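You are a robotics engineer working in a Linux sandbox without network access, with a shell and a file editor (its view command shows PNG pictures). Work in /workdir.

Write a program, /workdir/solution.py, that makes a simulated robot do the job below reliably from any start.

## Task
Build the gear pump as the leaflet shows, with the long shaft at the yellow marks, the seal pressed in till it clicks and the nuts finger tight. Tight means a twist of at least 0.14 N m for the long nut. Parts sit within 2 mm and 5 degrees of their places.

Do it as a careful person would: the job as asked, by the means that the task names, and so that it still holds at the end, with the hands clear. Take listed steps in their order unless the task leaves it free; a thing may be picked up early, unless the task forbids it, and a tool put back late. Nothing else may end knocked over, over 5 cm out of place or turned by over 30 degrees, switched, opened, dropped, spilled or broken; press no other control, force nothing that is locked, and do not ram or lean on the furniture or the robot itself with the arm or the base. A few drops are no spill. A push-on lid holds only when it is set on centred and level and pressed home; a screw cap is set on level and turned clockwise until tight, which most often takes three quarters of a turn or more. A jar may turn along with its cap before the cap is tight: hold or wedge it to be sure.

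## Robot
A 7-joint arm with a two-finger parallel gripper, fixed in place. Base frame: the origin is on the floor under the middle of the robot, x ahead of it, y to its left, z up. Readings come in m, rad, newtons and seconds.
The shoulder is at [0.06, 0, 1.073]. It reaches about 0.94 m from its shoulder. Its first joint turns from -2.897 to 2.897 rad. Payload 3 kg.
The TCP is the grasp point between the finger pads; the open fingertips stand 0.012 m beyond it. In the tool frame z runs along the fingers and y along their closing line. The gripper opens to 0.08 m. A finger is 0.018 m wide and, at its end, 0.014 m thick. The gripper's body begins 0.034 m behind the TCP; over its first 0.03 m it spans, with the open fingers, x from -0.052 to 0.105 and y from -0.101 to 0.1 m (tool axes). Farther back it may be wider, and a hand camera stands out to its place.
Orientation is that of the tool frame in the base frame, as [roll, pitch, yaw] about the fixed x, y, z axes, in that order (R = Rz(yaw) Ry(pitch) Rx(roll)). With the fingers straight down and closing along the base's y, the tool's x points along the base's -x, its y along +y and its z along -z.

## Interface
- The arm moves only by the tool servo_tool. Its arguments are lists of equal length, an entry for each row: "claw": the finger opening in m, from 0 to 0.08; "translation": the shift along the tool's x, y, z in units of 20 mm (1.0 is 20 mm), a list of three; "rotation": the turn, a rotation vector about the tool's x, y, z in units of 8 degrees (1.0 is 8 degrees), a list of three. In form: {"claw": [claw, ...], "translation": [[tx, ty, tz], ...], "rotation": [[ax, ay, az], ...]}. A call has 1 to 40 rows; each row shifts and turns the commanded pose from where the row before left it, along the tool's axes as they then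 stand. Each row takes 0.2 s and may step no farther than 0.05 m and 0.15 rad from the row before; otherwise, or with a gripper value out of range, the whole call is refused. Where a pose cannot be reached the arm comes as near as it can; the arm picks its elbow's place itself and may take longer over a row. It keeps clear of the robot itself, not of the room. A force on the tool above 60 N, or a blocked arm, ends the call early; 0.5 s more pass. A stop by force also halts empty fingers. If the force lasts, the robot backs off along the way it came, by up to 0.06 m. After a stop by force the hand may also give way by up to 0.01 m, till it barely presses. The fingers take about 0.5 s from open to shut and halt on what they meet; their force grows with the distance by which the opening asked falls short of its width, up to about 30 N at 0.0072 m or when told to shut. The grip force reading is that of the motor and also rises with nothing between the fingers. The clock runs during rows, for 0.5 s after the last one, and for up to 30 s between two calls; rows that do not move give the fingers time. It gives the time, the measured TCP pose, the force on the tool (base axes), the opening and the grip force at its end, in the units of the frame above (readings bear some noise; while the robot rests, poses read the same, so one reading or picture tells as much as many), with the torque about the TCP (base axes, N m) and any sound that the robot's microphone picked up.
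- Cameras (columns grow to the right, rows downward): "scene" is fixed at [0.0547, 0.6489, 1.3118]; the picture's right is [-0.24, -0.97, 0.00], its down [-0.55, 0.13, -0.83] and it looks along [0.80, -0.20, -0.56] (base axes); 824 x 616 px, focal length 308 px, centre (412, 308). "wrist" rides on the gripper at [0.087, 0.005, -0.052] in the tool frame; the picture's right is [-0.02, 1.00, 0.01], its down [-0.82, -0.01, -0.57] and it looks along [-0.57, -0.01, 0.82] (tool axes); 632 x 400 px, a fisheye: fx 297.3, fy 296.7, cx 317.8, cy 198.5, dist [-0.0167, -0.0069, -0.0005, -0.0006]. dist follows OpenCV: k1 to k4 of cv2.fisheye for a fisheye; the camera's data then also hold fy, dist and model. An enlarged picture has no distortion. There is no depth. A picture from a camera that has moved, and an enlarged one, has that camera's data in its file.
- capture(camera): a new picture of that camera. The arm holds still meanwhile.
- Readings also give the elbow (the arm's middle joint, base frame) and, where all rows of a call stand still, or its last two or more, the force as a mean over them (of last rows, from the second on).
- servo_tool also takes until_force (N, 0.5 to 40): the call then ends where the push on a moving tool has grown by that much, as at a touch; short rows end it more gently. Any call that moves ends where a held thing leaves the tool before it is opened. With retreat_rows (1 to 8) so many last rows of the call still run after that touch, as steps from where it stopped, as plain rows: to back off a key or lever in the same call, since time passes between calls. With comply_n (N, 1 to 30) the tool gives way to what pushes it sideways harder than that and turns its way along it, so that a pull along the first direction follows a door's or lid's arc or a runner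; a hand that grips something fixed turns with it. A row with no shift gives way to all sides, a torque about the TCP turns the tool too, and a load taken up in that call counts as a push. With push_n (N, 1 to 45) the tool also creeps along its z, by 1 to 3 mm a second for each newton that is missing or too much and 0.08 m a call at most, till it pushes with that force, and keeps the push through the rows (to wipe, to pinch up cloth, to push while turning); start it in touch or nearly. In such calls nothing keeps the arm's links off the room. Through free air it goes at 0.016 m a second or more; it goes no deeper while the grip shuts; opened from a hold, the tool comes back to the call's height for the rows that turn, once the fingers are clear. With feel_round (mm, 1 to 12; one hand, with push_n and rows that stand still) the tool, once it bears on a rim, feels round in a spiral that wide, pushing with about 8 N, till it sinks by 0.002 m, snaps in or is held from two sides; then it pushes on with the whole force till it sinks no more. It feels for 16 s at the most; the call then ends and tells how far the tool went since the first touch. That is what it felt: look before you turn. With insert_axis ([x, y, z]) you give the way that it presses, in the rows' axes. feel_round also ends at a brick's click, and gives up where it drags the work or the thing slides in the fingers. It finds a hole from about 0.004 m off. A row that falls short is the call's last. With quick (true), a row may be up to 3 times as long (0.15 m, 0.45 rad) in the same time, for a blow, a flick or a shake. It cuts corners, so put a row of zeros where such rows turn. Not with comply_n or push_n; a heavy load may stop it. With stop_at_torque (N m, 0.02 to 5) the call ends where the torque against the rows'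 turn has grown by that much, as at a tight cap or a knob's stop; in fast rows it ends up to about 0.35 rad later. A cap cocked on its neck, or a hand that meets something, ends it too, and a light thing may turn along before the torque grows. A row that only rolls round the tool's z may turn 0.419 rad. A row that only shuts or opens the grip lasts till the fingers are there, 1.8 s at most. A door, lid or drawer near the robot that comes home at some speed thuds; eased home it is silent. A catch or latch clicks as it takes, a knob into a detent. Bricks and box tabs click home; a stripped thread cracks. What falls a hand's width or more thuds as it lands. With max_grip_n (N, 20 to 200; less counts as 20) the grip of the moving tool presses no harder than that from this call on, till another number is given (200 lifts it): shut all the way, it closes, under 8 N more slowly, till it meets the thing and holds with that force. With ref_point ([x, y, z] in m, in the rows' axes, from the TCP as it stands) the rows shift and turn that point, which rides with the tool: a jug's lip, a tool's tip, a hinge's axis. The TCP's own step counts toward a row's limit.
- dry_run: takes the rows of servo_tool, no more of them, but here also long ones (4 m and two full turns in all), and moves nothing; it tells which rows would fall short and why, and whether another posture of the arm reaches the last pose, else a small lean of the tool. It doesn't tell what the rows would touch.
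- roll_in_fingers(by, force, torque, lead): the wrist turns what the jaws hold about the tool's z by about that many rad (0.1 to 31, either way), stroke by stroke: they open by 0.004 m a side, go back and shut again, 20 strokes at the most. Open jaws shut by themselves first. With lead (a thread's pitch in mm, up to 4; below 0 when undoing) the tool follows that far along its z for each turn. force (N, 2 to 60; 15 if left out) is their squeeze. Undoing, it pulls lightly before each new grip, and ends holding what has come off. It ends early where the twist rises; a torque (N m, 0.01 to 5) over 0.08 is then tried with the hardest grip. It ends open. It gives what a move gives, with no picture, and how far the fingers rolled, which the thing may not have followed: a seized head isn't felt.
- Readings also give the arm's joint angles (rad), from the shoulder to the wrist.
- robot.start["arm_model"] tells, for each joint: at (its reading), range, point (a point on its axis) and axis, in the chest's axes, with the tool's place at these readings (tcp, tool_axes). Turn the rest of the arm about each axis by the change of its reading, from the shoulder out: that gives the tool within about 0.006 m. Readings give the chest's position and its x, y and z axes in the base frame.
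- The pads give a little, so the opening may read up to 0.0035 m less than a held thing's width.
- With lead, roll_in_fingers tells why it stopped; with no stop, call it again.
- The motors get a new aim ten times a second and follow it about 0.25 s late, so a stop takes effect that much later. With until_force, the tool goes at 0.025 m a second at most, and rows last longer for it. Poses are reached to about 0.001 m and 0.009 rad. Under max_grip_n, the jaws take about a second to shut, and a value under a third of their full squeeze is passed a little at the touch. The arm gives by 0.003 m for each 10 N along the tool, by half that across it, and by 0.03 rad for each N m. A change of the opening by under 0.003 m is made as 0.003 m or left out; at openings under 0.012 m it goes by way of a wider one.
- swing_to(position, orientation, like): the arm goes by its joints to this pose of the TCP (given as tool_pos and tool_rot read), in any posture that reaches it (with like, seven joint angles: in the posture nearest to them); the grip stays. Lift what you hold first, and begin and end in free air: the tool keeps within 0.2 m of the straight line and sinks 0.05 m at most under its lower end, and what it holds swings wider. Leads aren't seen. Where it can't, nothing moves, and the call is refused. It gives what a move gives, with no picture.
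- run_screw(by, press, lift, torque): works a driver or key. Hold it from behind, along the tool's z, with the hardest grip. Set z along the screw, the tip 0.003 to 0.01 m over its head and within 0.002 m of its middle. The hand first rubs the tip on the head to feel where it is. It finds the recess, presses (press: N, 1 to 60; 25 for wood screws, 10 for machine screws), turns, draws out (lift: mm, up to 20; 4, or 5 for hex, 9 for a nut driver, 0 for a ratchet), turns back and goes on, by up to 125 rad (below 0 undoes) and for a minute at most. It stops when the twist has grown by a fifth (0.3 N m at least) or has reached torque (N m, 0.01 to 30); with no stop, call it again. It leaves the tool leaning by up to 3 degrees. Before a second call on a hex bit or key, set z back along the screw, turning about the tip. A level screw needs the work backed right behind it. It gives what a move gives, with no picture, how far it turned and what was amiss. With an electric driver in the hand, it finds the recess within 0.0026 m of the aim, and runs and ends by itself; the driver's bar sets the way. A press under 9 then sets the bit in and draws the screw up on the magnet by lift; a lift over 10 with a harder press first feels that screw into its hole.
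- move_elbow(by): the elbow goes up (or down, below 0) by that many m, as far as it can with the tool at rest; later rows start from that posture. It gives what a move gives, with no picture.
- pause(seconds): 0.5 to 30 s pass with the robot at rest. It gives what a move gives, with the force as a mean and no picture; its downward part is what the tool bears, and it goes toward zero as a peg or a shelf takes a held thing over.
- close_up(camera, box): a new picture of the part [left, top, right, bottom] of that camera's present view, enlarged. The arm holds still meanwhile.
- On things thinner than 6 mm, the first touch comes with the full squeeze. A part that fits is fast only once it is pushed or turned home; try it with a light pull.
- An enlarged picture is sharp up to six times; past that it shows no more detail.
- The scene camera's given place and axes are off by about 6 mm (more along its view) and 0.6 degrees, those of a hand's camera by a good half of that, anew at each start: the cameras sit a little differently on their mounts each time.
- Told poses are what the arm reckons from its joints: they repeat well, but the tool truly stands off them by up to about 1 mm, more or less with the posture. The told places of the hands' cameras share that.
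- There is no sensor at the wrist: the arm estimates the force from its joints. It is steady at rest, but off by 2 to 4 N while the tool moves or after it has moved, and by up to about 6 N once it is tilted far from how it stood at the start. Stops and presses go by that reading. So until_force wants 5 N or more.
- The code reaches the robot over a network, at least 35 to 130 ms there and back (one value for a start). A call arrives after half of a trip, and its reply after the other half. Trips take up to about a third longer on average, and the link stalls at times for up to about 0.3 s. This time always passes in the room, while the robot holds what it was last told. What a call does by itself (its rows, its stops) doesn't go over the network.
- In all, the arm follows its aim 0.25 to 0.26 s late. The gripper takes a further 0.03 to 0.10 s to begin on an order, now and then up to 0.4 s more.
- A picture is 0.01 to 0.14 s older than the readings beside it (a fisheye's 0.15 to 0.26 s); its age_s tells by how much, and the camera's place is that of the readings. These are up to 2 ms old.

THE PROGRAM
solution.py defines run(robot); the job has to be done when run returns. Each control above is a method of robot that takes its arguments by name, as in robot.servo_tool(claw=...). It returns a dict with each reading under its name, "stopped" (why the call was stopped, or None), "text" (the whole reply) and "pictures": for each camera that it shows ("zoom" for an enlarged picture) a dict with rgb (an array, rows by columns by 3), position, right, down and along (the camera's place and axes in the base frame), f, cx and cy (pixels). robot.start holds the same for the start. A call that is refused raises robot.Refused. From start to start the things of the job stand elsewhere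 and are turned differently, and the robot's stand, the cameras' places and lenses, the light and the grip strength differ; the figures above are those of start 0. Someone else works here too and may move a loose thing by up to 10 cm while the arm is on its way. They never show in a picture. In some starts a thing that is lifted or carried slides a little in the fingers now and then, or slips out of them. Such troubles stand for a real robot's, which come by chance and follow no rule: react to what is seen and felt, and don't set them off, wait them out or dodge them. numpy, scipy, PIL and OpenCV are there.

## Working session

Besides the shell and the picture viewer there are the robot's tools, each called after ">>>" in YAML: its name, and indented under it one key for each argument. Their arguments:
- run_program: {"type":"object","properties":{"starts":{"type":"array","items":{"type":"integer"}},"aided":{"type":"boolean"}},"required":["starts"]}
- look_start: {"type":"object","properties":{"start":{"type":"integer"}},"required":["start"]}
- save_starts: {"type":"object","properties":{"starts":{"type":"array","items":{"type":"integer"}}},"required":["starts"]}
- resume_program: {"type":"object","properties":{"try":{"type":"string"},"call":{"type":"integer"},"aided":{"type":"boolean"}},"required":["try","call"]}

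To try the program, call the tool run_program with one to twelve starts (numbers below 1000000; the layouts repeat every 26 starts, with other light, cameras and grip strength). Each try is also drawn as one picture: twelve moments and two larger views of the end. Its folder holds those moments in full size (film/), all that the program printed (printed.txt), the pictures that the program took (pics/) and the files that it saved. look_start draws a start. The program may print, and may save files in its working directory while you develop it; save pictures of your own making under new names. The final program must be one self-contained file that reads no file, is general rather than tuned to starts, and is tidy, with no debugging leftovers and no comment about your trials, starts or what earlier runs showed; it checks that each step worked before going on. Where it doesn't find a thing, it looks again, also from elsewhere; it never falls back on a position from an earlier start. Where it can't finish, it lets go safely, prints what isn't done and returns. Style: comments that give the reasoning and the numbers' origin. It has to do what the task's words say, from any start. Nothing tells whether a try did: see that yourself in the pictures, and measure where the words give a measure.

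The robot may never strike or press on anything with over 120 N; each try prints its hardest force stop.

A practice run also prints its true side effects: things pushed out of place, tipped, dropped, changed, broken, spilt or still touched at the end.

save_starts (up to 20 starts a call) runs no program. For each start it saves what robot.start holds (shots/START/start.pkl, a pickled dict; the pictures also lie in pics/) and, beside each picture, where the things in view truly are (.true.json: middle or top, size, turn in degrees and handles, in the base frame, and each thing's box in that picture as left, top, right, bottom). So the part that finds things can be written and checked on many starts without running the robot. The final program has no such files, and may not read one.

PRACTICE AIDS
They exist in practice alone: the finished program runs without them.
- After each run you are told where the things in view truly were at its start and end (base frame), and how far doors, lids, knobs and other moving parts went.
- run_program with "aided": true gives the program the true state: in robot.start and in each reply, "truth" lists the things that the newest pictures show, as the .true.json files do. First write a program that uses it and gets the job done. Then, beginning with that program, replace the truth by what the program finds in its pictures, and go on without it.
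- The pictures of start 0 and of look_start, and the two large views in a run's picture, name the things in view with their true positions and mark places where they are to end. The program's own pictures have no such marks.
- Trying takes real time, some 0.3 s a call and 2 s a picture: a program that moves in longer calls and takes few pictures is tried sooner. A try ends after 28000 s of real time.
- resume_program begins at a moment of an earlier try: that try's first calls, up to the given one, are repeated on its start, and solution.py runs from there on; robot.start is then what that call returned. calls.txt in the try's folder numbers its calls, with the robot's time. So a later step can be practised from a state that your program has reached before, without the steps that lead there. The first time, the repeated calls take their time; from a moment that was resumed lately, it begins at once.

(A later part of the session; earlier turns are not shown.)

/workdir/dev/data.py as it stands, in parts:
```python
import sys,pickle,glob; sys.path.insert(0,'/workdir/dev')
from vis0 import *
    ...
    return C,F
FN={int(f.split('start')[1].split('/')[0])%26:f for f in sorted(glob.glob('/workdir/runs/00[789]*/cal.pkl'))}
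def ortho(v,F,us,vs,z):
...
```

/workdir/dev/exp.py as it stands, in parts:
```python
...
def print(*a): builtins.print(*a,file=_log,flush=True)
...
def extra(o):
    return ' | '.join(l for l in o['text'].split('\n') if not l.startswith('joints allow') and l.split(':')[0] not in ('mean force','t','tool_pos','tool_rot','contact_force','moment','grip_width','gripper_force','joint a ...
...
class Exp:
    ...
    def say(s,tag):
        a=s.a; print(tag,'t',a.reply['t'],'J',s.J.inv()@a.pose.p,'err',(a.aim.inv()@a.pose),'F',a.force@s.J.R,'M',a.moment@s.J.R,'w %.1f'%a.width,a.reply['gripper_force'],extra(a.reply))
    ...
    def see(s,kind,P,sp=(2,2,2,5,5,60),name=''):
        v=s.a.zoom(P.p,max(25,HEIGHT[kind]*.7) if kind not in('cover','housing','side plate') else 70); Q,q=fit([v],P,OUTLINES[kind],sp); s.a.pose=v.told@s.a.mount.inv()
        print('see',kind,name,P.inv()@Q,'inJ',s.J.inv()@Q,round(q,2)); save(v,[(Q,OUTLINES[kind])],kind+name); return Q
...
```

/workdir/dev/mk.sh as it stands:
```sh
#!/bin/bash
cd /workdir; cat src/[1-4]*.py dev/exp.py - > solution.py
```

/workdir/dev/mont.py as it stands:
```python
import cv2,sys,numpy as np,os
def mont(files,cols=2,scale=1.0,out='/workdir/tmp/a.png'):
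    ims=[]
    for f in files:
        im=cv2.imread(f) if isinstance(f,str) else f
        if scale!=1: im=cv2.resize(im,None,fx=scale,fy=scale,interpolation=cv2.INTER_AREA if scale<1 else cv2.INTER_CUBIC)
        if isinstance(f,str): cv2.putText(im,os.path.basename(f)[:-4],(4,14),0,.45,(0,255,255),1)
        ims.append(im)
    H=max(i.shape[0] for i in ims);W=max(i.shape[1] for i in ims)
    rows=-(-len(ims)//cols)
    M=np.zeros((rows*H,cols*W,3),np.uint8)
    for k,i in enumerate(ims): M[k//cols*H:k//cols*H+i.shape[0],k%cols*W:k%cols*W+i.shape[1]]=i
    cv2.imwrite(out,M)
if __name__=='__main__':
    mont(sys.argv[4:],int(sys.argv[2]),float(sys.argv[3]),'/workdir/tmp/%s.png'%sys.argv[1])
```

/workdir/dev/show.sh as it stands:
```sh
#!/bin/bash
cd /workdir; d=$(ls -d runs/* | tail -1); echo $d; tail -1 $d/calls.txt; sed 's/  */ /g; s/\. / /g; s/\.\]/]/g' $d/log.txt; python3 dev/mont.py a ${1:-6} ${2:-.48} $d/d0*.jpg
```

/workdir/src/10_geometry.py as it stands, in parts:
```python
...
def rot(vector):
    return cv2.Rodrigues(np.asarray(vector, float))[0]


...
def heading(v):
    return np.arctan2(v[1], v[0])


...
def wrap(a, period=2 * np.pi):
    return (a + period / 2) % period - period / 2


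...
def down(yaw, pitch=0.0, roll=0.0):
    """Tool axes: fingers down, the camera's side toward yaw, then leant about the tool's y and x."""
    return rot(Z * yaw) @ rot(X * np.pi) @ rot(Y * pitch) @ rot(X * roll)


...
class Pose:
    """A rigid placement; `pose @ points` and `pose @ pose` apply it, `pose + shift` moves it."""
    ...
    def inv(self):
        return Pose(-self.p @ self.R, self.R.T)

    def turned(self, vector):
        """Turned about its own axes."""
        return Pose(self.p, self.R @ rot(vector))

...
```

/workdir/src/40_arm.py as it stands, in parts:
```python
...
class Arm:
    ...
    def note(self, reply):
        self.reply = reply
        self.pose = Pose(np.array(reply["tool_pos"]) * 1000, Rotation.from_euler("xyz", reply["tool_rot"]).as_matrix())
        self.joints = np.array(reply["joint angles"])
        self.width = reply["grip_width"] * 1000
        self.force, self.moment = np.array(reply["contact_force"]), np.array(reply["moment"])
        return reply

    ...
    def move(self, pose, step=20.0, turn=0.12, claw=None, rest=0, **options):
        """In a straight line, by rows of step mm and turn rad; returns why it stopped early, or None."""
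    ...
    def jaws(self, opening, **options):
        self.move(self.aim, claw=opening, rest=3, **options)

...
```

>>> resume_program:
  try: "021_start0"
  call: 617
  aided: true

```text
start 0: the program ran to its end; ended at 1005 s after 25 calls; force stops 0; side effects: the hand isn't clear of gp washer0; picture: runs/022_start0/film.png
truly, at the start (base frame, m): drive gear middle [0.784, 0.354, 0.79], turned -50.0 degrees; idler gear middle [0.821, 0.31, 0.779], turned -50.0 degrees; journal bush middle [0.694, 0.168, 0.757], turned -76.0 degrees; dowel pin middle [0.853, 0.239, 0.774], turned 159.0 degrees; side plate middle [0.572, 0.617, 0.76], turned -50.0 degrees; journal bush middle [0.642, 0.135, 0.757], turned -178.0 degrees; dowel pin middle [0.895, 0.221, 0.774], turned 91.0 degrees; side plate middle [0.483, 0.725, 0.76], turned -50.0 degrees; gear housing middle [0.374, 0.648, 0.76], turned -27.0 degrees; pump front cover middle [0.493, 0.434, 0.761], turned -61.0 degrees; thick washer middle [0.324, 0.611, 0.76], turned 121.0 degrees; thick washer middle [0.357, 0.572, 0.76], turned -68.0 degrees; thick washer middle [0.39, 0.533, 0.76], turned -56.0 degrees; thick washer middle [0.424, 0.493, 0.76], turned 108.0 degrees; shaft seal middle [0.782, 0.26, 0.755], turned 153.0 degrees; long nut middle [0.55, 0.26, 0.757], turned 144.0 degrees
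truly, at the end (base frame, m): drive gear middle [0.665, 0.485, 0.817], turned -121.0 degrees; side plate middle [0.673, 0.475, 0.794], turned -50.0 degrees; side plate middle [0.673, 0.474, 0.818], turned -50.0 degrees; gear housing middle [0.673, 0.474, 0.806], turned -50.0 degrees; pump front cover middle [0.674, 0.475, 0.831], turned -50.0 degrees; thick washer middle [0.661, 0.519, 0.844], turned 122.0 degrees; thick washer middle [0.716, 0.455, 0.844], turned -67.0 degrees; thick washer middle [0.632, 0.495, 0.844], turned -55.0 degrees; thick washer middle [0.687, 0.43, 0.844], turned 109.0 degrees; shaft seal middle [0.665, 0.485, 0.839], turned -117.0 degrees; long nut middle [0.661, 0.519, 0.853], turned 36.0 degrees; pump rear cover middle [0.674, 0.475, 0.802], turned -50.0 degrees; gear pump board middle [0.607, 0.419, 0.755], turned -50.0 degrees; leaflet middle [0.918, 0.57, 0.867], turned -41.0 degrees
```

```bash
cd /workdir && dev/show.sh 6 .45
```

```text
runs/022_start0
642 1005.5 s capture
roll t 834.3 J [-42.05 17.36 75.67] err [0 0 0 0 0 0] F [-0.64 0.01 1.1 ] M [-0.09 -0.02 -0.03] w 21.6 0.1 fingers rolled: 6.283 | strokes: 3
[ 0.85 1.11 -0.27 0.87 0.25 1.19 1.51] [-1 0 -0.01] [ 5.81 5.2 -999.97]
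see nut on [ 0.02 -0.06 -0.83 0.19 2.47 -11.21] inJ [-41.98 18.94 67.84 0.19 2.47 -11.21] 0.61
[{'name': 'long nut', 'centre': [0.663, 0.519, 0.859], 'size': [0.015, 0.013, 0.014], 'yaw': -111.0, 'tilt': 0, 'foot_top_z': [0.852, 0.866]}]
roll t 862.4 J [-43.09 19.39 74.97] err [0 0 0 0 0 0] F [-0.29 -0.66 1.7 ] M [ 0.04 -0.05 0.03] w 21.6 0.0 fingers rolled: 6.283 | strokes: 3
[ 0.8 1.12 -0.18 0.84 0.17 1.19 1.54] [-1 0 -0] [ 3.79 3.22 -999.99]
see nut on [-0.29 -0.51 -1.48 0.95 0.16 -5.43] inJ [-42.29 18.49 66.49 0.95 0.16 -5.43] 0.65
[{'name': 'long nut', 'centre': [0.662, 0.519, 0.858], 'size': [0.015, 0.013, 0.014], 'yaw': -111.0, 'tilt': 0, 'foot_top_z': [0.851, 0.865]}]
roll t 910.7 J [-43.58 16.28 73.27] err [0 0 0 0 0 0] F [-1.52 -1.21 1.9 ] M [ 0.11 -0.25 -0.08] w 21.6 0.0 fingers rolled: 12.566 | strokes: 5
[ 0.77 1.11 -0.12 0.84 0.11 1.2 1.57] [-1 0.01 -0.01] [ 5.74 -8 -999.95]
see nut on [ -0.31 -0.87 -2.22 1.17 -1.12 -12.41] inJ [-42.31 18.13 64.15 1.17 -1.12 -12.41] 0.66
[{'name': 'long nut', 'centre': [0.662, 0.519, 0.856], 'size': [0.015, 0.013, 0.014], 'yaw': -111.0, 'tilt': 0, 'foot_top_z': [0.849, 0.863]}]
roll t 959.4 J [-42.35 17.46 70.67] err [0 0 0 0 0 0] F [-1.61 -1 2 ] M [-0.02 -0.15 0.04] w 21.6 0.0 fingers rolled: 12.566 | strokes: 5
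[ 0.76 1.12 -0.1 0.83 0.1 1.2 1.57] [-1 0.01 -0 ] [ 0.72 -7.98 -999.97]
see nut on [-0.41 -1.46 -2.1 2.29 1.34 -7.34] inJ [-42.41 17.54 61.57 2.29 1.34 -7.34] 0.64
[{'name': 'long nut', 'centre': [0.661, 0.519, 0.853], 'size': [0.015, 0.013, 0.014], 'yaw': -111.0, 'tilt': 0, 'foot_top_z': [0.846, 0.86]}]
roll t 991.4 J [-42.86 17.63 69.97] err [0 0 0 0 0 0] F [-1.72 -1.3 1.2 ] M [ 0.14 -0.32 -0.03] w 21.6 0.1 fingers rolled: 3.386 | strokes: 4 | stopped: the twist at the wrist rose to the torque asked for
[ 0.59 1.13 0.24 0.84 -0.24 1.2 -0.88] [ 0.83 -0.56 0 ] [ 2.44 -3.1 -999.99]
see nut on [ -0.64 -1.31 -2.37 3.15 -1.24 459.36] inJ [-42.64 17.69 60.6 3.15 -1.24 459.36] 0.68
[{'name': 'long nut', 'centre': [0.661, 0.519, 0.853], 'size': [0.015, 0.013, 0.014], 'yaw': 36.0, 'tilt': 0, 'foot_top_z': [0.846, 0.86]}]
roll t 1003.7 J [-42.94 17.69 69.87] err [0 0 0 0 0 0] F [-1.55 -2.35 -0.09] M [ 0.06 -0.24 -0.03] w 21.8 0.0 fingers rolled: 0.017 | strokes: 2 | stopped: the twist at the wrist rose to the torque asked for
[ 0.6 1.13 0.24 0.84 -0.23 1.2 -0.83] [ 0.8 -0.6 0 ] [ 0.74 -2.09 -1000 ]
see nut on [ -0.25 -0.21 -3.12 -1.72 -3.89 147.13] inJ [-42.25 18.79 59.74 -1.72 -3.89 147.13] 0.21
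[{'name': 'long nut', 'centre': [0.661, 0.519, 0.853], 'size': [0.015, 0.013, 0.014], 'yaw': 36.0, 'tilt': 0, 'foot_top_z': [0.846, 0.86]}]
```

View /workdir/tmp/a.png

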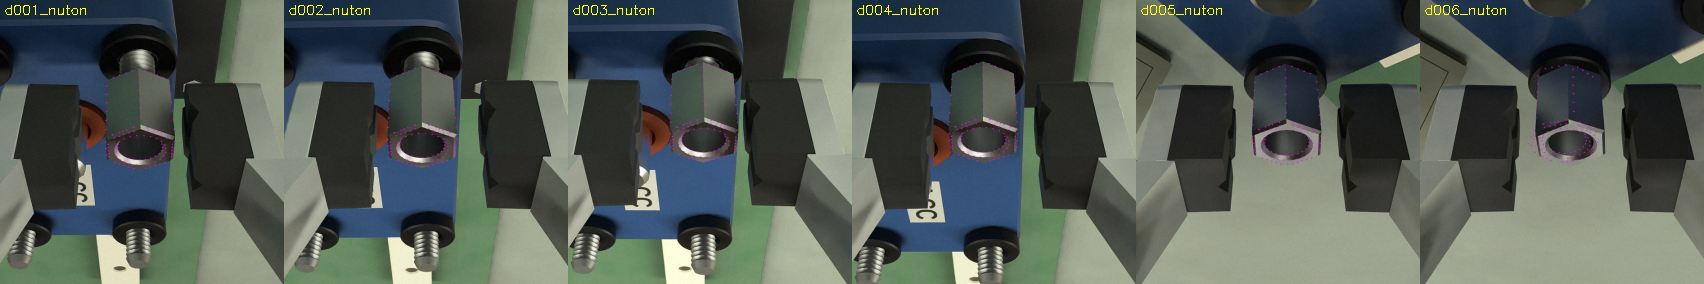

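```bash
cd /workdir && dev/mk.sh <<'E'
def run(robot):
    e=Exp(robot); a=e.a; J=e.J; az=lambda P:heading(P.p-a.shoulder)
    print(a.joints)
    z=75.9; y0=e.yaw; q7=a.joints[6]
    at=lambda y,z: Pose(J@(-42,19,z),down(y))
    def go(y1,y2,z1,z2,rate=.4,**kw):
        n=int(np.ceil(abs(y2-y1)/rate))
        a.note(robot.servo_tool(claw=[a.claw/1000]*n,translation=[[0,0,(z1-z2)/n/20]]*n,rotation=[[0,0,(y1-y2)/n/np.radians(8)]]*n,**kw))
        a.aim=a.pose if a.reply['stopped'] else at(y2,z2)
        return a.reply['stopped']
    a.move(at(y0,z-1.5),step=2,rest=2); e.say('start')
    y=y0; S=4*np.pi/3
    first=np.pi/3*2
    go(y,y-first,z-1.5,z-1.5-.4,stop_at_torque=.12); e.say('first'); print(a.joints); y-=first; z-=.3
    for i in range(12):
        a.jaws(22); go(y,y+S,z,z); a.move(at(y+S,z),rest=3); e.say('back')
        if i%3==0: Q=e.see('nut',J@Pose((-42,19,z-7),rot(Z*(y-y0))),(.3,.3,2,10,10,100),'on')
        a.jaws(0); e.say('shut')
        dz=S/2/np.pi*1.25
        s=go(y+S,y,z,z-dz,stop_at_torque=.12); z-=dz; e.say('turned'); print(a.joints)
        if s: break
    for i in range(14):
        a.move(a.aim.turned(Z*.03),rest=2); print('tw %.3f'%wrap(heading(a.pose.R[:,0])-y0),a.moment@J.R,a.force@J.R,a.width,extra(a.reply))
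        if abs(a.moment[2])>.45: break
    a.jaws(22); e.say('open'); Q=e.see('nut',Pose(J@(-42,19,60.6),rot(Z*heading(a.pose.R[:,0]))),(.3,.3,2,10,10,200),'on')
    y=heading(Q.R[:,0]); y=heading(a.pose.R[:,0])+wrap(y-heading(a.pose.R[:,0]),np.pi/3); a.move(at(y,68),rest=2); a.jaws(0)
    for i in range(12):
        a.move(a.aim.turned(Z*-.02),rest=2); print('un %.3f'%wrap(heading(a.pose.R[:,0])-y0),a.moment@J.R,a.force@J.R,a.width,extra(a.reply))
E
```

```text
(no output)
```

>>> resume_program:
  try: "021_start0"
  call: 617
  aided: true

```text
start 0: the program ran to its end; ended at 896 s after 55 calls; force stops 0; side effects: gp nut0 is still touched; picture: runs/023_start0/film.png
truly, at the start (base frame, m): drive gear middle [0.784, 0.354, 0.79], turned -50.0 degrees; idler gear middle [0.821, 0.31, 0.779], turned -50.0 degrees; journal bush middle [0.694, 0.168, 0.757], turned -76.0 degrees; dowel pin middle [0.853, 0.239, 0.774], turned 159.0 degrees; side plate middle [0.572, 0.617, 0.76], turned -50.0 degrees; journal bush middle [0.642, 0.135, 0.757], turned -178.0 degrees; dowel pin middle [0.895, 0.221, 0.774], turned 91.0 degrees; side plate middle [0.483, 0.725, 0.76], turned -50.0 degrees; gear housing middle [0.374, 0.648, 0.76], turned -27.0 degrees; pump front cover middle [0.493, 0.434, 0.761], turned -61.0 degrees; thick washer middle [0.324, 0.611, 0.76], turned 121.0 degrees; thick washer middle [0.357, 0.572, 0.76], turned -68.0 degrees; thick washer middle [0.39, 0.533, 0.76], turned -56.0 degrees; thick washer middle [0.424, 0.493, 0.76], turned 108.0 degrees; shaft seal middle [0.782, 0.26, 0.755], turned 153.0 degrees; long nut middle [0.55, 0.26, 0.757], turned 144.0 degrees
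truly, at the end (base frame, m): drive gear middle [0.666, 0.485, 0.817], turned -122.0 degrees; side plate middle [0.675, 0.475, 0.794], turned -50.0 degrees; side plate middle [0.675, 0.475, 0.818], turned -50.0 degrees; gear housing middle [0.675, 0.475, 0.806], turned -50.0 degrees; pump front cover middle [0.675, 0.475, 0.831], turned -50.0 degrees; thick washer middle [0.663, 0.52, 0.844], turned 121.0 degrees; thick washer middle [0.717, 0.455, 0.844], turned -67.0 degrees; thick washer middle [0.687, 0.43, 0.844], turned 108.0 degrees; shaft seal middle [0.666, 0.485, 0.839], turned -117.0 degrees; long nut middle [0.663, 0.519, 0.858], turned 63.0 degrees; long nut middle [0.658, 0.18, 0.757], turned -46.0 degrees; long nut middle [0.673, 0.102, 0.757], turned 38.0 degrees; pump rear cover middle [0.675, 0.475, 0.802], turned -50.0 degrees; gear pump board middle [0.607, 0.419, 0.755], turned -50.0 degrees; leaflet middle [0.918, 0.57, 0.867], turned -41.0 degrees
```

```bash
cd /workdir && dev/show.sh 6 .45
```

```text
runs/023_start0
672 895.5 s servo_tool
[ 0.69 1.11 0.05 0.84 -0.05 1.19 -1.53]
start t 817.6 J [-41.8 19.23 74.76] err [ 0.2 -0.22 -0.36 3.59 0 1.95] F [-1.61 -3.21 1.61] M [ 0.13 -0.16 0.1 ] w 13.0 1.5 
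first t 819.3 J [-41.72 19.16 74.26] err [-0.28 -0.16 -0.26 -1.57 -5.01 8.56] F [-1.02 -0.45 2.2 ] M [ 0.03 -0.13 0.05] w 13.0 1.7 
[ 0.81 1.12 -0.21 0.84 0.2 1.19 0.48]
back t 824.8 J [-42.09 19.34 73.66] err [ 0.34 0.09 1.94 -5.59 5 -1.64] F [-1.81 -1.09 0.9 ] M [ 0.1 -0.25 -0.03] w 22.1 0.0 
see nut on [-0.2 0.16 -0.11 -0.35 1.06 -5.83] inJ [ -41.76 19.09 68.49 0.9 1.01 -2100.23] 0.69
shut t 826.5 J [-42.17 19.4 73.66] err [ 0.43 0.06 1.94 -5.59 5 -1.64] F [-1.88 -1.17 0.9 ] M [ 0.11 -0.24 -0.04] w 12.6 30.1 
turned t 830.1 J [-42.14 18.34 72.97] err [ 0.64 -0.21 1.8 1.59 3 1.56] F [ -1.67 -13.01 4.42] M [ 0.07 -0.29 0 ] w 12.6 29.5 
[ 0.81 1.13 -0.22 0.82 0.21 1.21 0.48]
back t 836.2 J [-41.89 19.43 72.56] err [ 0.32 0.31 2.2 -3.59 4 -2.64] F [-2.21 -0.64 0.3 ] M [ 0.09 -0.18 0.03] w 22.7 0.1 
shut t 837.8 J [-42.16 19.26 72.56] err [ 0.31 -0 2.2 -3.59 2 -2.65] F [-2.71 -1.39 0.31] M [ 0.07 -0.11 0.03] w 12.6 29.5 
turned t 841.0 J [-42.18 18.76 71.56] err [0.3 0.04 2.37 0.4 2 2.56] F [-2.19 -5.32 1.31] M [-0.09 -0.35 -0.01] w 12.6 30.3 
[ 0.8 1.13 -0.18 0.82 0.18 1.2 0.49]
back t 846.9 J [-42.01 19.13 71.66] err [ 0.12 0.06 2.27 -5.59 5 -0.64] F [-2.25 -0.99 1.9 ] M [ 0.06 -0.23 -0.02] w 22.7 0.1 
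shut t 848.5 J [-42.01 19.13 71.66] err [ 0.12 0.06 2.27 -5.6 5 1.36] F [-1.95 -0.32 2.2 ] M [ 0.04 -0.19 -0.03] w 12.6 30.0 
turned t 852.4 J [-41.92 18.93 70.86] err [ 0.02 -0.11 2.24 0.4 2 2.56] F [-1.1 -0.39 1.5 ] M [-0.05 -0.27 -0.02] w 12.6 29.8 
[ 0.79 1.13 -0.17 0.83 0.16 1.2 0.49]
back t 858.1 J [-41.68 19.37 70.36] err [ 0.16 0.47 2.74 -1.59 3 -1.65] F [-0.39 -1.1 1.5 ] M [ 0.08 0.01 -0.03] w 22.7 0.0 
see nut on [-0.29 0.12 -0.25 -0.36 0.42 -7.84] inJ [ -41.75 19.19 65.85 0.23 0.64 -2102.23] 0.66
shut t 859.7 J [-41.88 19.28 70.26] err [ 0.19 0.25 2.84 -1.59 3 -1.65] F [-1.3 -2.04 1.7 ] M [ 0.11 0 -0.05] w 12.6 30.2 
turned t 861.1 J [-41.74 19.3 70.16] err [0 0 0 0 0 0] F [-0.99 -0.73 1.1 ] M [ 0.04 -0.08 0.02] w 12.6 30.0 stopped in row 4: the torque grew by the amount asked; the commanded pose is now the measured one
[ 0.57 1.15 0.31 0.82 -0.3 1.21 -2.57]
tw 1.082 [ 0.04 -0.11 0.04] [-0.71 -0.7 1.6 ] 12.6 
tw 1.054 [ 0.01 -0.13 -0.01] [-0.98 -0.87 1.5 ] 12.6 
tw 1.021 [-0 -0.14 -0.03] [-1.2 -0.82 1.6 ] 12.6 
tw 0.995 [ 0.08 -0.12 -0.06] [-1.43 -1.41 1.5 ] 12.6 
tw 0.964 [ 0.1 -0.13 -0.08] [-1.43 -1.41 1.5 ] 12.6 
tw 0.934 [ 0.09 -0.23 -0.05] [-1.71 -1.44 1.2 ] 12.6 
tw 0.901 [ 0.07 -0.21 -0.08] [-1.93 -1.39 1.4 ] 12.6 
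tw 0.875 [ 0.1 -0.21 -0.04] [-1.81 -1.09 1.5 ] 12.6 
tw 0.841 [ 0.06 -0.14 -0.02] [-1.97 -0.97 1.8 ] 12.6 
tw 0.812 [ 0.01 -0.14 -0.08] [-2.48 -0.8 1.6 ] 12.6 
tw 0.785 [ 0.01 -0.14 -0.04] [-2.4 -0.87 1.2 ] 12.6 
tw 0.753 [ 0.04 -0.15 -0.03] [-2.29 -1.35 1.1 ] 12.6 
tw 0.725 [ 0.1 -0.2 -0.09] [-2.55 -1.52 1.31] 12.6 
tw 0.692 [ 0.08 -0.21 -0.04] [-2.35 -1.43 1.3 ] 12.6 
open t 878.8 J [-41.74 19.3 70.06] err [-0 0 0.1 -0.78 -0.3 2 ] F [-2.21 -1.42 1.5 ] M [ 0.08 -0.2 -0.04] w 22.7 0.1 
see nut on [ 0.34 -0.24 4.87 -0.19 -2.45 -5.94] inJ [-41.58 19.04 65.46 -0.23 -0.78 686.11] 0.6
un 0.700 [ 0.07 -0.21 0 ] [-2.3 -1.21 1.9 ] 12.6 
un 0.725 [ 0.1 -0.22 0.02] [-2.24 -1.77 1.81] 12.6 
un 0.742 [ 0.09 -0.32 0.06] [-1.98 -1.61 1.8 ] 12.6 
un 0.760 [ 0.07 -0.31 0.04] [-1.84 -1.59 1.7 ] 12.6 
un 0.783 [ 0.09 -0.32 0.06] [-1.96 -1.75 2.1 ] 12.6 
un 0.800 [ 0.09 -0.4 0.07] [-2.24 -1.77 2.11] 12.6 
un 0.824 [ 0.12 -0.45 0.07] [-2.53 -1.8 2.01] 12.6 
un 0.842 [ 0.08 -0.37 0.07] [-2.37 -1.93 1.71] 12.6 
un 0.864 [ 0.07 -0.33 0.01] [-2.17 -1.84 1.31] 12.6 
un 0.882 [ 0.07 -0.37 0.03] [-2.25 -1.77 1.11] 12.6 
un 0.906 [ 0.15 -0.27 0.04] [-2.17 -1.84 1.41] 12.6 
un 0.924 [ 0.14 -0.25 0.06] [-1.8 -2.02 1.6 ] 12.6 
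```

```bash
cd /workdir && for d in runs/01[0-9]_* runs/02*; do echo $d $(stat -c %y $d/solution.py | cut -c12-19) $(ls -l --time-style=+%T $d/pics 2>/dev/null| awk 'NR==2{a=$6}{b=$6}END{print a,b}') $(stat -c %y $d/film.png | cut -c12-19) $(tail -1 $d/calls.txt); done; ls -l --time-style=+%T runs/023_start0 runs/022_start0 runs/021_start0 | awk '{print $6,$7}'
```

```text
runs/010_start0 12:46:02 00:00:00 00:00:00 00:00:00 113 195.1 s close_up
runs/011_start0 12:53:04 00:00:00 00:00:00 00:00:00 71 101.5 s servo_tool
runs/012_start0 12:56:40 00:00:00 00:00:00 00:00:00 109 161.9 s servo_tool
runs/013_start0 13:01:32 00:00:00 00:00:00 00:00:00 180 252.2 s servo_tool
runs/014_start0 13:08:00 00:00:00 00:00:00 00:00:00 219 335.7 s close_up
runs/015_start0 13:17:39 00:00:00 00:00:00 00:00:00 153 210.5 s close_up
runs/016_start0 13:21:47 00:00:00 00:00:00 00:00:00 298 393.4 s servo_tool
runs/017_start0 13:34:47 00:00:00 00:00:00 00:00:00 367 484.6 s servo_tool
runs/018_start0 13:50:08 00:00:00 00:00:00 00:00:00 368 485.9 s servo_tool
runs/019_start0 13:56:56 00:00:00 00:00:00 00:00:00 466 617.2 s close_up
runs/020_start0 14:12:46 00:00:00 00:00:00 00:00:00 506 664.9 s servo_tool
runs/021_start0 14:39:40 00:00:00 00:00:00 00:00:00 617 814.8 s close_up
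runs/022_start0 15:04:32 00:00:00 00:00:00 00:00:00 642 1005.5 s capture
runs/023_start0 15:47:58 00:00:00 00:00:00 00:00:00 672 895.5 s servo_tool
 
 
00:00:00 calls.txt
14:50:07 d001_washer.jpg
14:50:45 d002_washerheld.jpg
14:50:54 d003_washerhover.jpg
14:52:39 d004_washerplaced.jpg
14:52:54 d005_washer.jpg
14:53:33 d006_washerheld.jpg
14:53:42 d007_washerhover.jpg
14:54:30 d008_washerplaced.jpg
14:54:34 d009_washer.jpg
14:55:19 d010_washerheld.jpg
14:55:29 d011_washerhover.jpg
14:55:48 d012_washerplaced.jpg
14:55:53 d013_washer.jpg
14:56:36 d014_washerheld.jpg
14:56:45 d015_washerhover.jpg
14:57:36 d016_washerplaced.jpg
14:57:41 d017_nut.jpg
14:58:32 d018_nutheld.jpg
14:58:43 d019_nuthover.jpg
15:01:15 d020_nuton.jpg
15:04:03 film
00:00:00 film.png
15:01:15 log.txt
15:01:15 pics
14:39:40 printed.txt
14:39:40 solution.py
 
 
 
00:00:00 calls.txt
15:19:47 d001_nuton.jpg
15:25:12 d002_nuton.jpg
15:32:19 d003_nuton.jpg
15:40:16 d004_nuton.jpg
15:45:17 d005_nuton.jpg
15:46:34 d006_nuton.jpg
15:46:57 film
00:00:00 film.png
15:46:35 log.txt
15:46:35 pics
15:04:32 printed.txt
15:04:32 solution.py
 
 
 
00:00:00 calls.txt
15:49:28 d001_nuton.jpg
15:56:03 d002_nuton.jpg
16:02:11 d003_nuton.jpg
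16:08:56 film
00:00:00 film.png
16:06:17 log.txt
16:02:11 pics
15:47:58 printed.txt
15:47:58 solution.py
```

```bash
cd /workdir; for d in runs/00[5-9]_*; do echo $d $(stat -c %y $d/solution.py | cut -c12-19) $(stat -c %y $d/pics | cut -c12-19) $(stat -c %y $d/film | cut -c12-19) $(tail -1 $d/calls.txt); done; cat dev/vis0.py; cat runs/009_start121/solution.py | tail -60
```

```text
runs/005_start0 12:24:51 12:25:26 12:25:31 69 54.8 s capture
runs/006_start0 12:26:40 12:28:32 12:28:39 113 134.8 s close_up
runs/006_start15 12:26:45 12:28:51 12:29:03 113 157.8 s close_up
runs/006_start6 12:26:52 12:28:53 12:29:05 113 146.8 s close_up
runs/007_start5 12:34:41 12:35:35 12:35:41 62 65.2 s capture
runs/008_start104 12:36:58 12:37:59 12:38:05 62 60.7 s capture
runs/008_start105 12:36:24 12:37:24 12:37:30 62 65.7 s capture
runs/008_start106 12:37:45 12:38:38 12:38:43 59 59.6 s capture
runs/008_start107 12:37:33 12:38:29 12:38:34 62 62.8 s capture
runs/008_start108 12:36:25 12:37:26 12:37:31 62 66.2 s capture
runs/008_start110 12:36:26 12:37:28 12:37:34 62 64.4 s capture
runs/008_start111 12:37:01 12:38:03 12:38:09 62 64.4 s capture
runs/008_start112 12:36:33 12:37:29 12:37:35 59 58.4 s capture
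runs/008_start113 12:37:34 12:38:29 12:38:34 59 63.8 s capture
runs/008_start114 12:37:07 12:38:05 12:38:10 62 58.8 s capture
runs/008_start115 12:36:59 12:37:59 12:38:05 62 58.8 s capture
runs/008_start116 12:37:32 12:38:27 12:38:32 62 61.5 s capture
runs/009_start117 12:40:32 12:41:27 12:41:33 62 62.3 s capture
runs/009_start118 12:39:50 12:40:48 12:40:54 59 58.9 s capture
runs/009_start119 12:39:19 12:40:24 12:40:30 62 65.3 s capture
runs/009_start121 12:40:05 12:41:03 12:41:08 62 59.3 s capture
runs/009_start122 12:40:25 12:41:21 12:41:26 62 60.4 s capture
runs/009_start123 12:39:49 12:40:53 12:40:59 62 64.6 s capture
runs/009_start124 12:40:40 12:41:34 12:41:39 62 61.8 s capture
runs/009_start125 12:39:24 12:40:25 12:40:31 62 64.6 s capture
runs/009_start126 12:39:18 12:40:13 12:40:19 59 56.7 s capture
runs/009_start127 12:39:57 12:40:55 12:41:01 62 60.8 s capture
runs/009_start128 12:40:38 12:41:33 12:41:38 62 61.2 s capture
runs/009_start129 12:39:31 12:40:32 12:40:37 62 63.7 s capture
import numpy as np, cv2
from scipy.spatial.transform import Rotation as Rot
from scipy.optimize import least_squares
def rv(v): return cv2.Rodrigues(np.asarray(v,float))[0]
class View:
    def __init__(s,pic):
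        s.pic=pic; s.R0=np.c_[pic['right'],pic['down'],pic['along']]
        U,_,V=np.linalg.svd(s.R0); s.R0=U@V
        s.p0=np.array(pic['position'])*1000; s.R=s.R0; s.p=s.p0
        s.f=pic['f']; s.c=np.array([pic['cx'],pic['cy']])-.5
        s.g=cv2.GaussianBlur(pic['rgb'].astype(np.float32).mean(2),(0,0),.8)
    def fix(s,x): s.R=s.R0@rv(x[3:6]/1000); s.p=s.p0+s.R0@x[:3]
    def proj(s,X):
        q=(X-s.p)@s.R; return s.c+s.f*q[:,:2]/q[:,2:]
    def edges(s,P,N,T,r):
        uv=s.proj(P); t=s.proj(P+T*.05)-uv; t/=np.linalg.norm(t,axis=1)[:,None]
        n=np.c_[t[:,1],-t[:,0]]; n*=np.sign((n*(s.proj(P+N*.05)-uv)).sum(1))[:,None]
        k=np.arange(-r-1,r+1.01,.5)
        m=(uv[:,None]+n[:,None]*k[None,:,None]).astype(np.float32)
        pr=cv2.remap(s.g,m[...,0],m[...,1],cv2.INTER_CUBIC,borderMode=cv2.BORDER_REPLICATE)
        g=pr[:,:-2]-pr[:,2:]; k=k[1:-1]
        i=(g*np.exp(-.5*(k/r/1.2)**2)).argmax(1); ok=(i>0)&(i<len(k)-1); i=i.clip(1,len(k)-2); j=np.arange(len(i))
        a,b,c=g[j,i-1],g[j,i],g[j,i+1]
        d=k[i]+.5*(.5*(a-c)/np.minimum(a-2*b+c,-1e-6)).clip(-1,1)
        ok&=(b>2.5)&(uv>r+2).all(1)&(uv<630-r).all(1)
        return uv+n*d[:,None],n,ok
def circle(x,y,z,r,sg=1,n=36,a0=0,a1=2*np.pi):
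    a=np.linspace(a0,a1,n,endpoint=False)+(a1-a0)/n/2; N=np.c_[np.cos(a),np.sin(a),0*a]
    return np.array([x,y,z])+N*r,N*sg,np.c_[-N[:,1],N[:,0],0*a]
def poly(pts,z,n=6):
    pts=np.array(pts,float); P=[];N=[];T=[];c=pts.mean(0)
    for a,b in zip(pts,np.roll(pts,-1,0)):
        t=(b-a)/np.linalg.norm(b-a); m=np.array([t[1],-t[0]]); m*=np.sign(m@(a-c))
        for u in np.linspace(.2,.8,n): P.append(np.r_[a+(b-a)*u,z]);N.append(np.r_[m,0]);T.append(np.r_[t,0])
    return np.array(P),np.array(N),np.array(T)
def join(L): return [np.vstack(x) for x in zip(*L)]
def draw(v,P,e=None,k=2):
    im=cv2.resize(v.pic['rgb'][...,::-1],None,fx=k,fy=k,interpolation=cv2.INTER_CUBIC)
    for u in v.proj(P): cv2.circle(im,tuple((((u+.5)*k-.5)*16).astype(int)),14,(0,0,255),-1,cv2.LINE_AA,4)
    if e is not None:
        for u in e[0][e[2]]: cv2.circle(im,tuple((((u+.5)*k-.5)*16).astype(int)),8,(0,255,0),-1,cv2.LINE_AA,4)
    return im
        if o['stopped'] or np.linalg.norm(s.p-s.cp)>3 or 'push_n' in kw: print('SYNC',o['stopped'],(s.p-s.cp).round(1)); s.sync()
        return o
    def swing(s,p,R):
        q=s.ik(p,R)
        if q is None: print('no ik'); return False
        try: o=s.take(s.r.swing_to(position=(p/1000).tolist(),orientation=Rotation.from_matrix(R).as_euler('xyz').tolist(),like=q.tolist()))
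        except s.r.Refused as e: print('refused',e); return False
        s.cp=np.array(p,float); s.cR=R
        if o['stopped'] or np.linalg.norm(s.p-s.cp)>3: print('SYNC',o['stopped'],s.p-s.cp); s.sync()
        return True
    def zoom(s,X,half):
        Rc=s.R@s.mR; pc=s.p+s.R@s.mp
        q=Rc.T@(np.array(X)-pc); w=s.w
        th=np.arctan2(np.hypot(q[0],q[1]),q[2]); k=w['dist']
        td=th*(1+k[0]*th**2+k[1]*th**4+k[2]*th**6+k[3]*th**8)
        c=np.array([w['cx'],w['cy']])+w['f']*td*q[:2]/np.hypot(q[0],q[1])
        h=w['f']*half/np.linalg.norm(q)
        box=[max(0,c[0]-h),max(0,c[1]-h),min(632,c[0]+h),min(400,c[1]+h)]
        return s.r.close_up(camera='wrist',box=[int(b) for b in box])
    def look(s,X,R,dist,up=0):
        Rc=R@s.mR
        if not s.swing(np.array(X)-Rc@[0,-np.sin(up),np.cos(up)]*dist-R@s.mp,R): return False
        s.take(s.r.pause(seconds=1.0)); return True
def frame(T):
    pl=[t for t in T if t['name']=='side plate']
    dg=[t for t in T if t['name']=='drive gear']
    pl.sort(key=lambda t:np.linalg.norm(np.array(t['centre'])-dg[0]['centre']))
    u=np.array(dg[0]['centre'][:2])-pl[1]['centre'][:2]; L2=np.linalg.norm(u); s=L2/.478
    yaw=np.arctan2(u[1],u[0])+.008; M=rot([0,0,yaw]); o=(np.array(pl[0]['centre'][:2])+dg[0]['centre'][:2])/2
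    return np.r_[o,pl[0]['foot_top_z'][0]]*1000+M@[6,-9,34]*s,M,yaw,s
def run(robot):
    a=Arm(robot)
    T=robot.start['truth']
    J,M,yaw,s=frame(T)
    D=[];TT={}
    def keep(tag,r):
        for t in r['truth']: TT[(t['name'],tuple(t['centre']))]=t
        pic=dict(list(r['pictures'].values())[0]); pic['png']=cv2.imencode('.png',pic.pop('rgb'))[1]
        D.append(dict(tag=tag,pic=pic,o={k:v for k,v in a.o.items() if k not in('pictures','truth','text')},cp=a.cp,cR=a.cR))
        print(tag,a.o['t'],r['text'][:5],((a.p-a.cp)).round(1),a.o['joint angles'])
    for t in T: TT[(t['name'],tuple(t['centre']))]=t
    d=J-a.pts[0]; az=np.arctan2(d[1],d[0])
    a.swing(np.r_[a.pts[0][:2]+560*np.array([np.cos(az),np.sin(az)]),1130],down(az+np.pi,.25)); print(a.o['text'])
    a.take(robot.pause(seconds=1))
    keep('wide',robot.capture(camera='wrist'))
    for dy,tilt,dist in [(0,0,330),(0,0,200),(0,-.3,260),(-1.57,0,200),(-1.57,.4,200),(-1.57,0,330),(1.57,0,330),(1.57,.4,200),(1.57,0,200),(2.9,.6,260),(2.9,.6,180)]:
        if a.look(J,down(yaw-np.pi/2+dy,tilt),dist): keep('jig',a.zoom(J+UP*10,80))
    for u in (-330,-165,0,165,330):
        X=J+M@[u,-110,-42]*s; d=X-a.pts[0]; az=np.arctan2(d[1],d[0])
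        for tilt in (.6,.7,.8,.9):
            if a.look(X,down(az,tilt),360,.15):
                keep('survey',a.zoom(X,190))
                for v in (-200,-20): keep('tile',a.zoom(J+M@[u,v,-42]*s,105))
                break
    keep('leaflet',robot.capture(camera='scene'))
    pickle.dump(dict(D=D,T=list(TT.values()),J=J,M=M,s=s,start=robot.start),open('cal.pkl','wb'))
    print('.'*2000)
_log=open('log.txt','w')
import builtins
def print(*a): builtins.print(*a,file=_log,flush=True)
```

```bash
cd /workdir && cat > dev/data2.py <<'E'
import sys; sys.path.insert(0,'/workdir/dev')
from lib import *
FN={int(f.split('start')[1].split('/')[0])%26:f for f in sorted(glob.glob('/workdir/runs/00[789]*/cal.pkl'))}
def load(k):
    fn=FN[k]; C=pickle.load(open(fn,'rb'));F=pickle.load(open(fn.replace('cal.','fix.'),'rb'))
    C['J']=Pose(F['J'],F['R']); C['s']=F['s']; C['fix']=F['z'][7:13]; return C
E
cat > tmp/t1.py <<'E'
from data2 import *
for k in sorted(FN):
    C=load(k); J=C['J']; st=C['start']; sh=(np.array(st['arm_model']['point'][0])+st['chest position'])*1000
    tp=np.array(st['tool_pos'])*1000
    L=[t for t in C['T'] if t['name']=='leaflet']; L.sort(key=lambda t:norm(np.array(t['centre'])*1000-J.p))
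    B=[t for t in C['T'] if 'board' in t['name']]
    f=lambda t:((J.inv()@(np.array(t['centre'])*1000)).round(),np.array(t['size'])*1000,round(t['yaw']-np.degrees(heading(J.R[:,0]))))
    print(k,'s%.2f'%C['s'],'sh',sh[2].round(),'J r%.0f az%.0f dz%.0f yaw%.0f'%(norm((J.p-sh)[:2]),np.degrees(heading(J.p-sh)),J.p[2]-sh[2],np.degrees(heading(J.R[:,1]))),'tool r%.0f az%.0f dz%.0f'%(norm((tp-sh)[:2]),np.degrees(heading(tp-sh)),tp[2]-J.p[2]),*f(L[0]),*(f(B[0])[::2] if B else []))
print(set(t['name'] for t in C['T']))
E
PYTHONPATH=dev python3 tmp/t1.py | sed 's/  */ /g; s/\. / /g; s/\.\]/]/g'
```

```text
Traceback (most recent call last):
  File "/workdir/tmp/t1.py", line 1, in <module>
    from data2 import *
  File "/workdir/dev/data2.py", line 2, in <module>
    from lib import *
  File "/workdir/dev/lib.py", line 2, in <module>
    for _f in sorted(glob.glob('/workdir/src/[1-9]*.py')): exec(compile(open(_f).read(),_f,'exec'))
                                                           ~~~~^^^^^^^^^^^^^^^^^^^^^^^^^^^^^^^^^^^^
  File "/workdir/src/10_geometry.py", line 3, in <module>
    import cv2
ModuleNotFoundError: No module named 'cv2'
```

```bash
cd /workdir && echo $PYTHONPATH; cat > dev/py <<'E'
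#!/bin/bash
cd /workdir; PYTHONPATH=$PYTHONPATH:/workdir/dev python3 "$@" 2>&1 | sed 's/  */ /g; s/\. / /g; s/\.\]/]/g; s/np.float64//g; s/\[ /[/g'
E
chmod +x dev/py; dev/py tmp/t1.py
```

```text
Traceback (most recent call last):
 File "/workdir/tmp/t1.py", line 8, in <module>
 print(k,'s%.2f'%C['s'],'sh',sh[2].round(),'J r%.0f az%.0f dz%.0f yaw%.0f'%(norm((J.p-sh)[:2]),np.degrees(heading(J.p-sh)),J.p[2]-sh[2],np.degrees(heading(J.R[:,1]))),'tool r%.0f az%.0f dz%.0f'%(norm((tp-sh)[:2]),np.degrees(heading(tp-sh)),tp[2]-J.p[2]),*f(L[0]),*(f(B[0])[::2] if B else []))
 ~^^^
IndexError: list index out of range
```

```bash
cd /workdir && sed -i 's/\*f(L\[0\]),/*(f(L[0]) if L else []),/' tmp/t1.py && dev/py tmp/t1.py; python3 -c "
import json;print([t['name'] for t in json.load(open('shots/20/pics/000_scene.true.json'))])" 2>&1 | tail -1; ls shots/20/pics
```

```text
0 s1.00 sh 1073.0 J r777 az38 dz-282 yaw40 tool r447 az67 dz286
1 s1.00 sh 1073.0 J r673 az46 dz-292 yaw51 tool r479 az81 dz306
2 s0.97 sh 1073.0 J r671 az31 dz-285 yaw49 tool r470 az-5 dz298
3 s0.93 sh 1073.0 J r659 az37 dz-281 yaw42 tool r323 az-2 dz308
4 s0.99 sh 1073.0 J r761 az30 dz-280 yaw39 tool r404 az74 dz277
5 s0.97 sh 1073.0 J r768 az30 dz-283 yaw41 tool r477 az76 dz223
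6 s0.96 sh 1073.0 J r663 az36 dz-278 yaw42 tool r327 az-5 dz249
7 s0.97 sh 1073.0 J r754 az28 dz-276 yaw39 tool r494 az-6 dz248
8 s0.94 sh 1073.0 J r758 az25 dz-291 yaw38 tool r524 az57 dz268
9 s0.99 sh 1073.0 J r759 az45 dz-290 yaw48 tool r354 az22 dz278
10 s0.98 sh 1073.0 J r752 az34 dz-281 yaw38 tool r447 az54 dz293
11 s0.99 sh 1073.0 J r757 az32 dz-279 yaw38 tool r415 az67 dz229
12 s0.94 sh 1073.0 J r674 az24 dz-284 yaw40 tool r461 az32 dz242
13 s1.00 sh 1073.0 J r676 az42 dz-284 yaw47 tool r400 az88 dz304
14 s0.96 sh 1073.0 J r731 az26 dz-286 yaw39 tool r431 az-28 dz226
15 s0.92 sh 1073.0 J r667 az35 dz-282 yaw49 tool r514 az69 dz224
17 s0.97 sh 1073.0 J r707 az-12 dz-278 yaw2 tool r357 az14 dz285
18 s0.98 sh 1073.0 J r724 az36 dz-288 yaw50 tool r526 az58 dz269
19 s0.93 sh 1073.0 J r663 az34 dz-283 yaw41 tool r450 az83 dz251
20 s0.98 sh 1073.0 J r685 az31 dz-284 yaw45 tool r399 az34 dz264
21 s0.95 sh 1073.0 J r722 az36 dz-281 yaw42 tool r479 az3 dz249
22 s0.99 sh 1073.0 J r681 az23 dz-283 yaw40 tool r474 az-3 dz283
23 s0.95 sh 1073.0 J r675 az41 dz-280 yaw45 tool r467 az83 dz222
24 s0.93 sh 1073.0 J r669 az40 dz-282 yaw43 tool r426 az10 dz233
25 s0.96 sh 1073.0 J r654 az34 dz-283 yaw44 tool r442 az76 dz269
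{'thick washer', 'side plate', 'idler gear', 'drive gear', 'journal bush', 'gear housing', 'shaft seal', 'long nut', 'dowel pin', 'pump front cover'}
TypeError: string indices must be integers, not 'str'
000_scene.json
000_scene.png
000_scene.true.json
000_wrist.json
000_wrist.png
000_wrist.true.json
```

```bash
cd /workdir && python3 -c "
import json;d=json.load(open('shots/20/pics/000_scene.true.json'));print({k:(str(v)[:200]) for k,v in d.items()})"; cat > tmp/t2.py <<'E'
from data2 import *
ims=[]
for k in sorted(FN):
    C=load(k); d=[d for d in C['D'] if d['tag']=='wide'][0]
    im=cv2.imdecode(d['pic']['png'],1)[...,::-1].copy(); cv2.putText(im,str(k),(10,30),0,1,(0,255,255),2); ims.append(cv2.resize(im,None,fx=.6,fy=.6,interpolation=cv2.INTER_AREA))
cv2.imwrite('tmp/a.png',np.vstack([np.hstack(ims[i:i+5]) for i in range(0,25,5)]))
print({k:v for k,v in d['pic'].items() if k!='png'})
E
dev/py tmp/t2.py; ls runs/00[1-5]*/ | head -40
```

```text
{'time_s': '0.0', 'things': "[{'name': 'drive gear', 'centre': [0.763, 0.248, 0.788], 'size': [0.031, 0.03, 0.075], 'yaw': -45.0, 'tilt': 0, 'foot_top_z': [0.75, 0.825], 'box': [63, 324, 106, 355]}, {'name': 'idler gear', 'centre"}
{'position': array([0.47, 0.27, 1.2 ]), 'right': array([-0.53, 0.84, 0.06]), 'down': array([0.78, 0.47, 0.42]), 'along': array([0.32, 0.27, -0.91]), 'f': 307.8, 'cx': 317.8, 'cy': 188.0, 'fy': 307.3, 'dist': array([-0.03, -0 , 0 , -0 ]), 'model': 'fisheye', 'age_s': 0.184}
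runs/003_start20/:
pics

runs/004_start0/:
calls.txt
film
film.png
pics
printed.txt
solution.py

runs/005_start0/:
calls.txt
film
film.png
pics
printed.txt
solution.py
```

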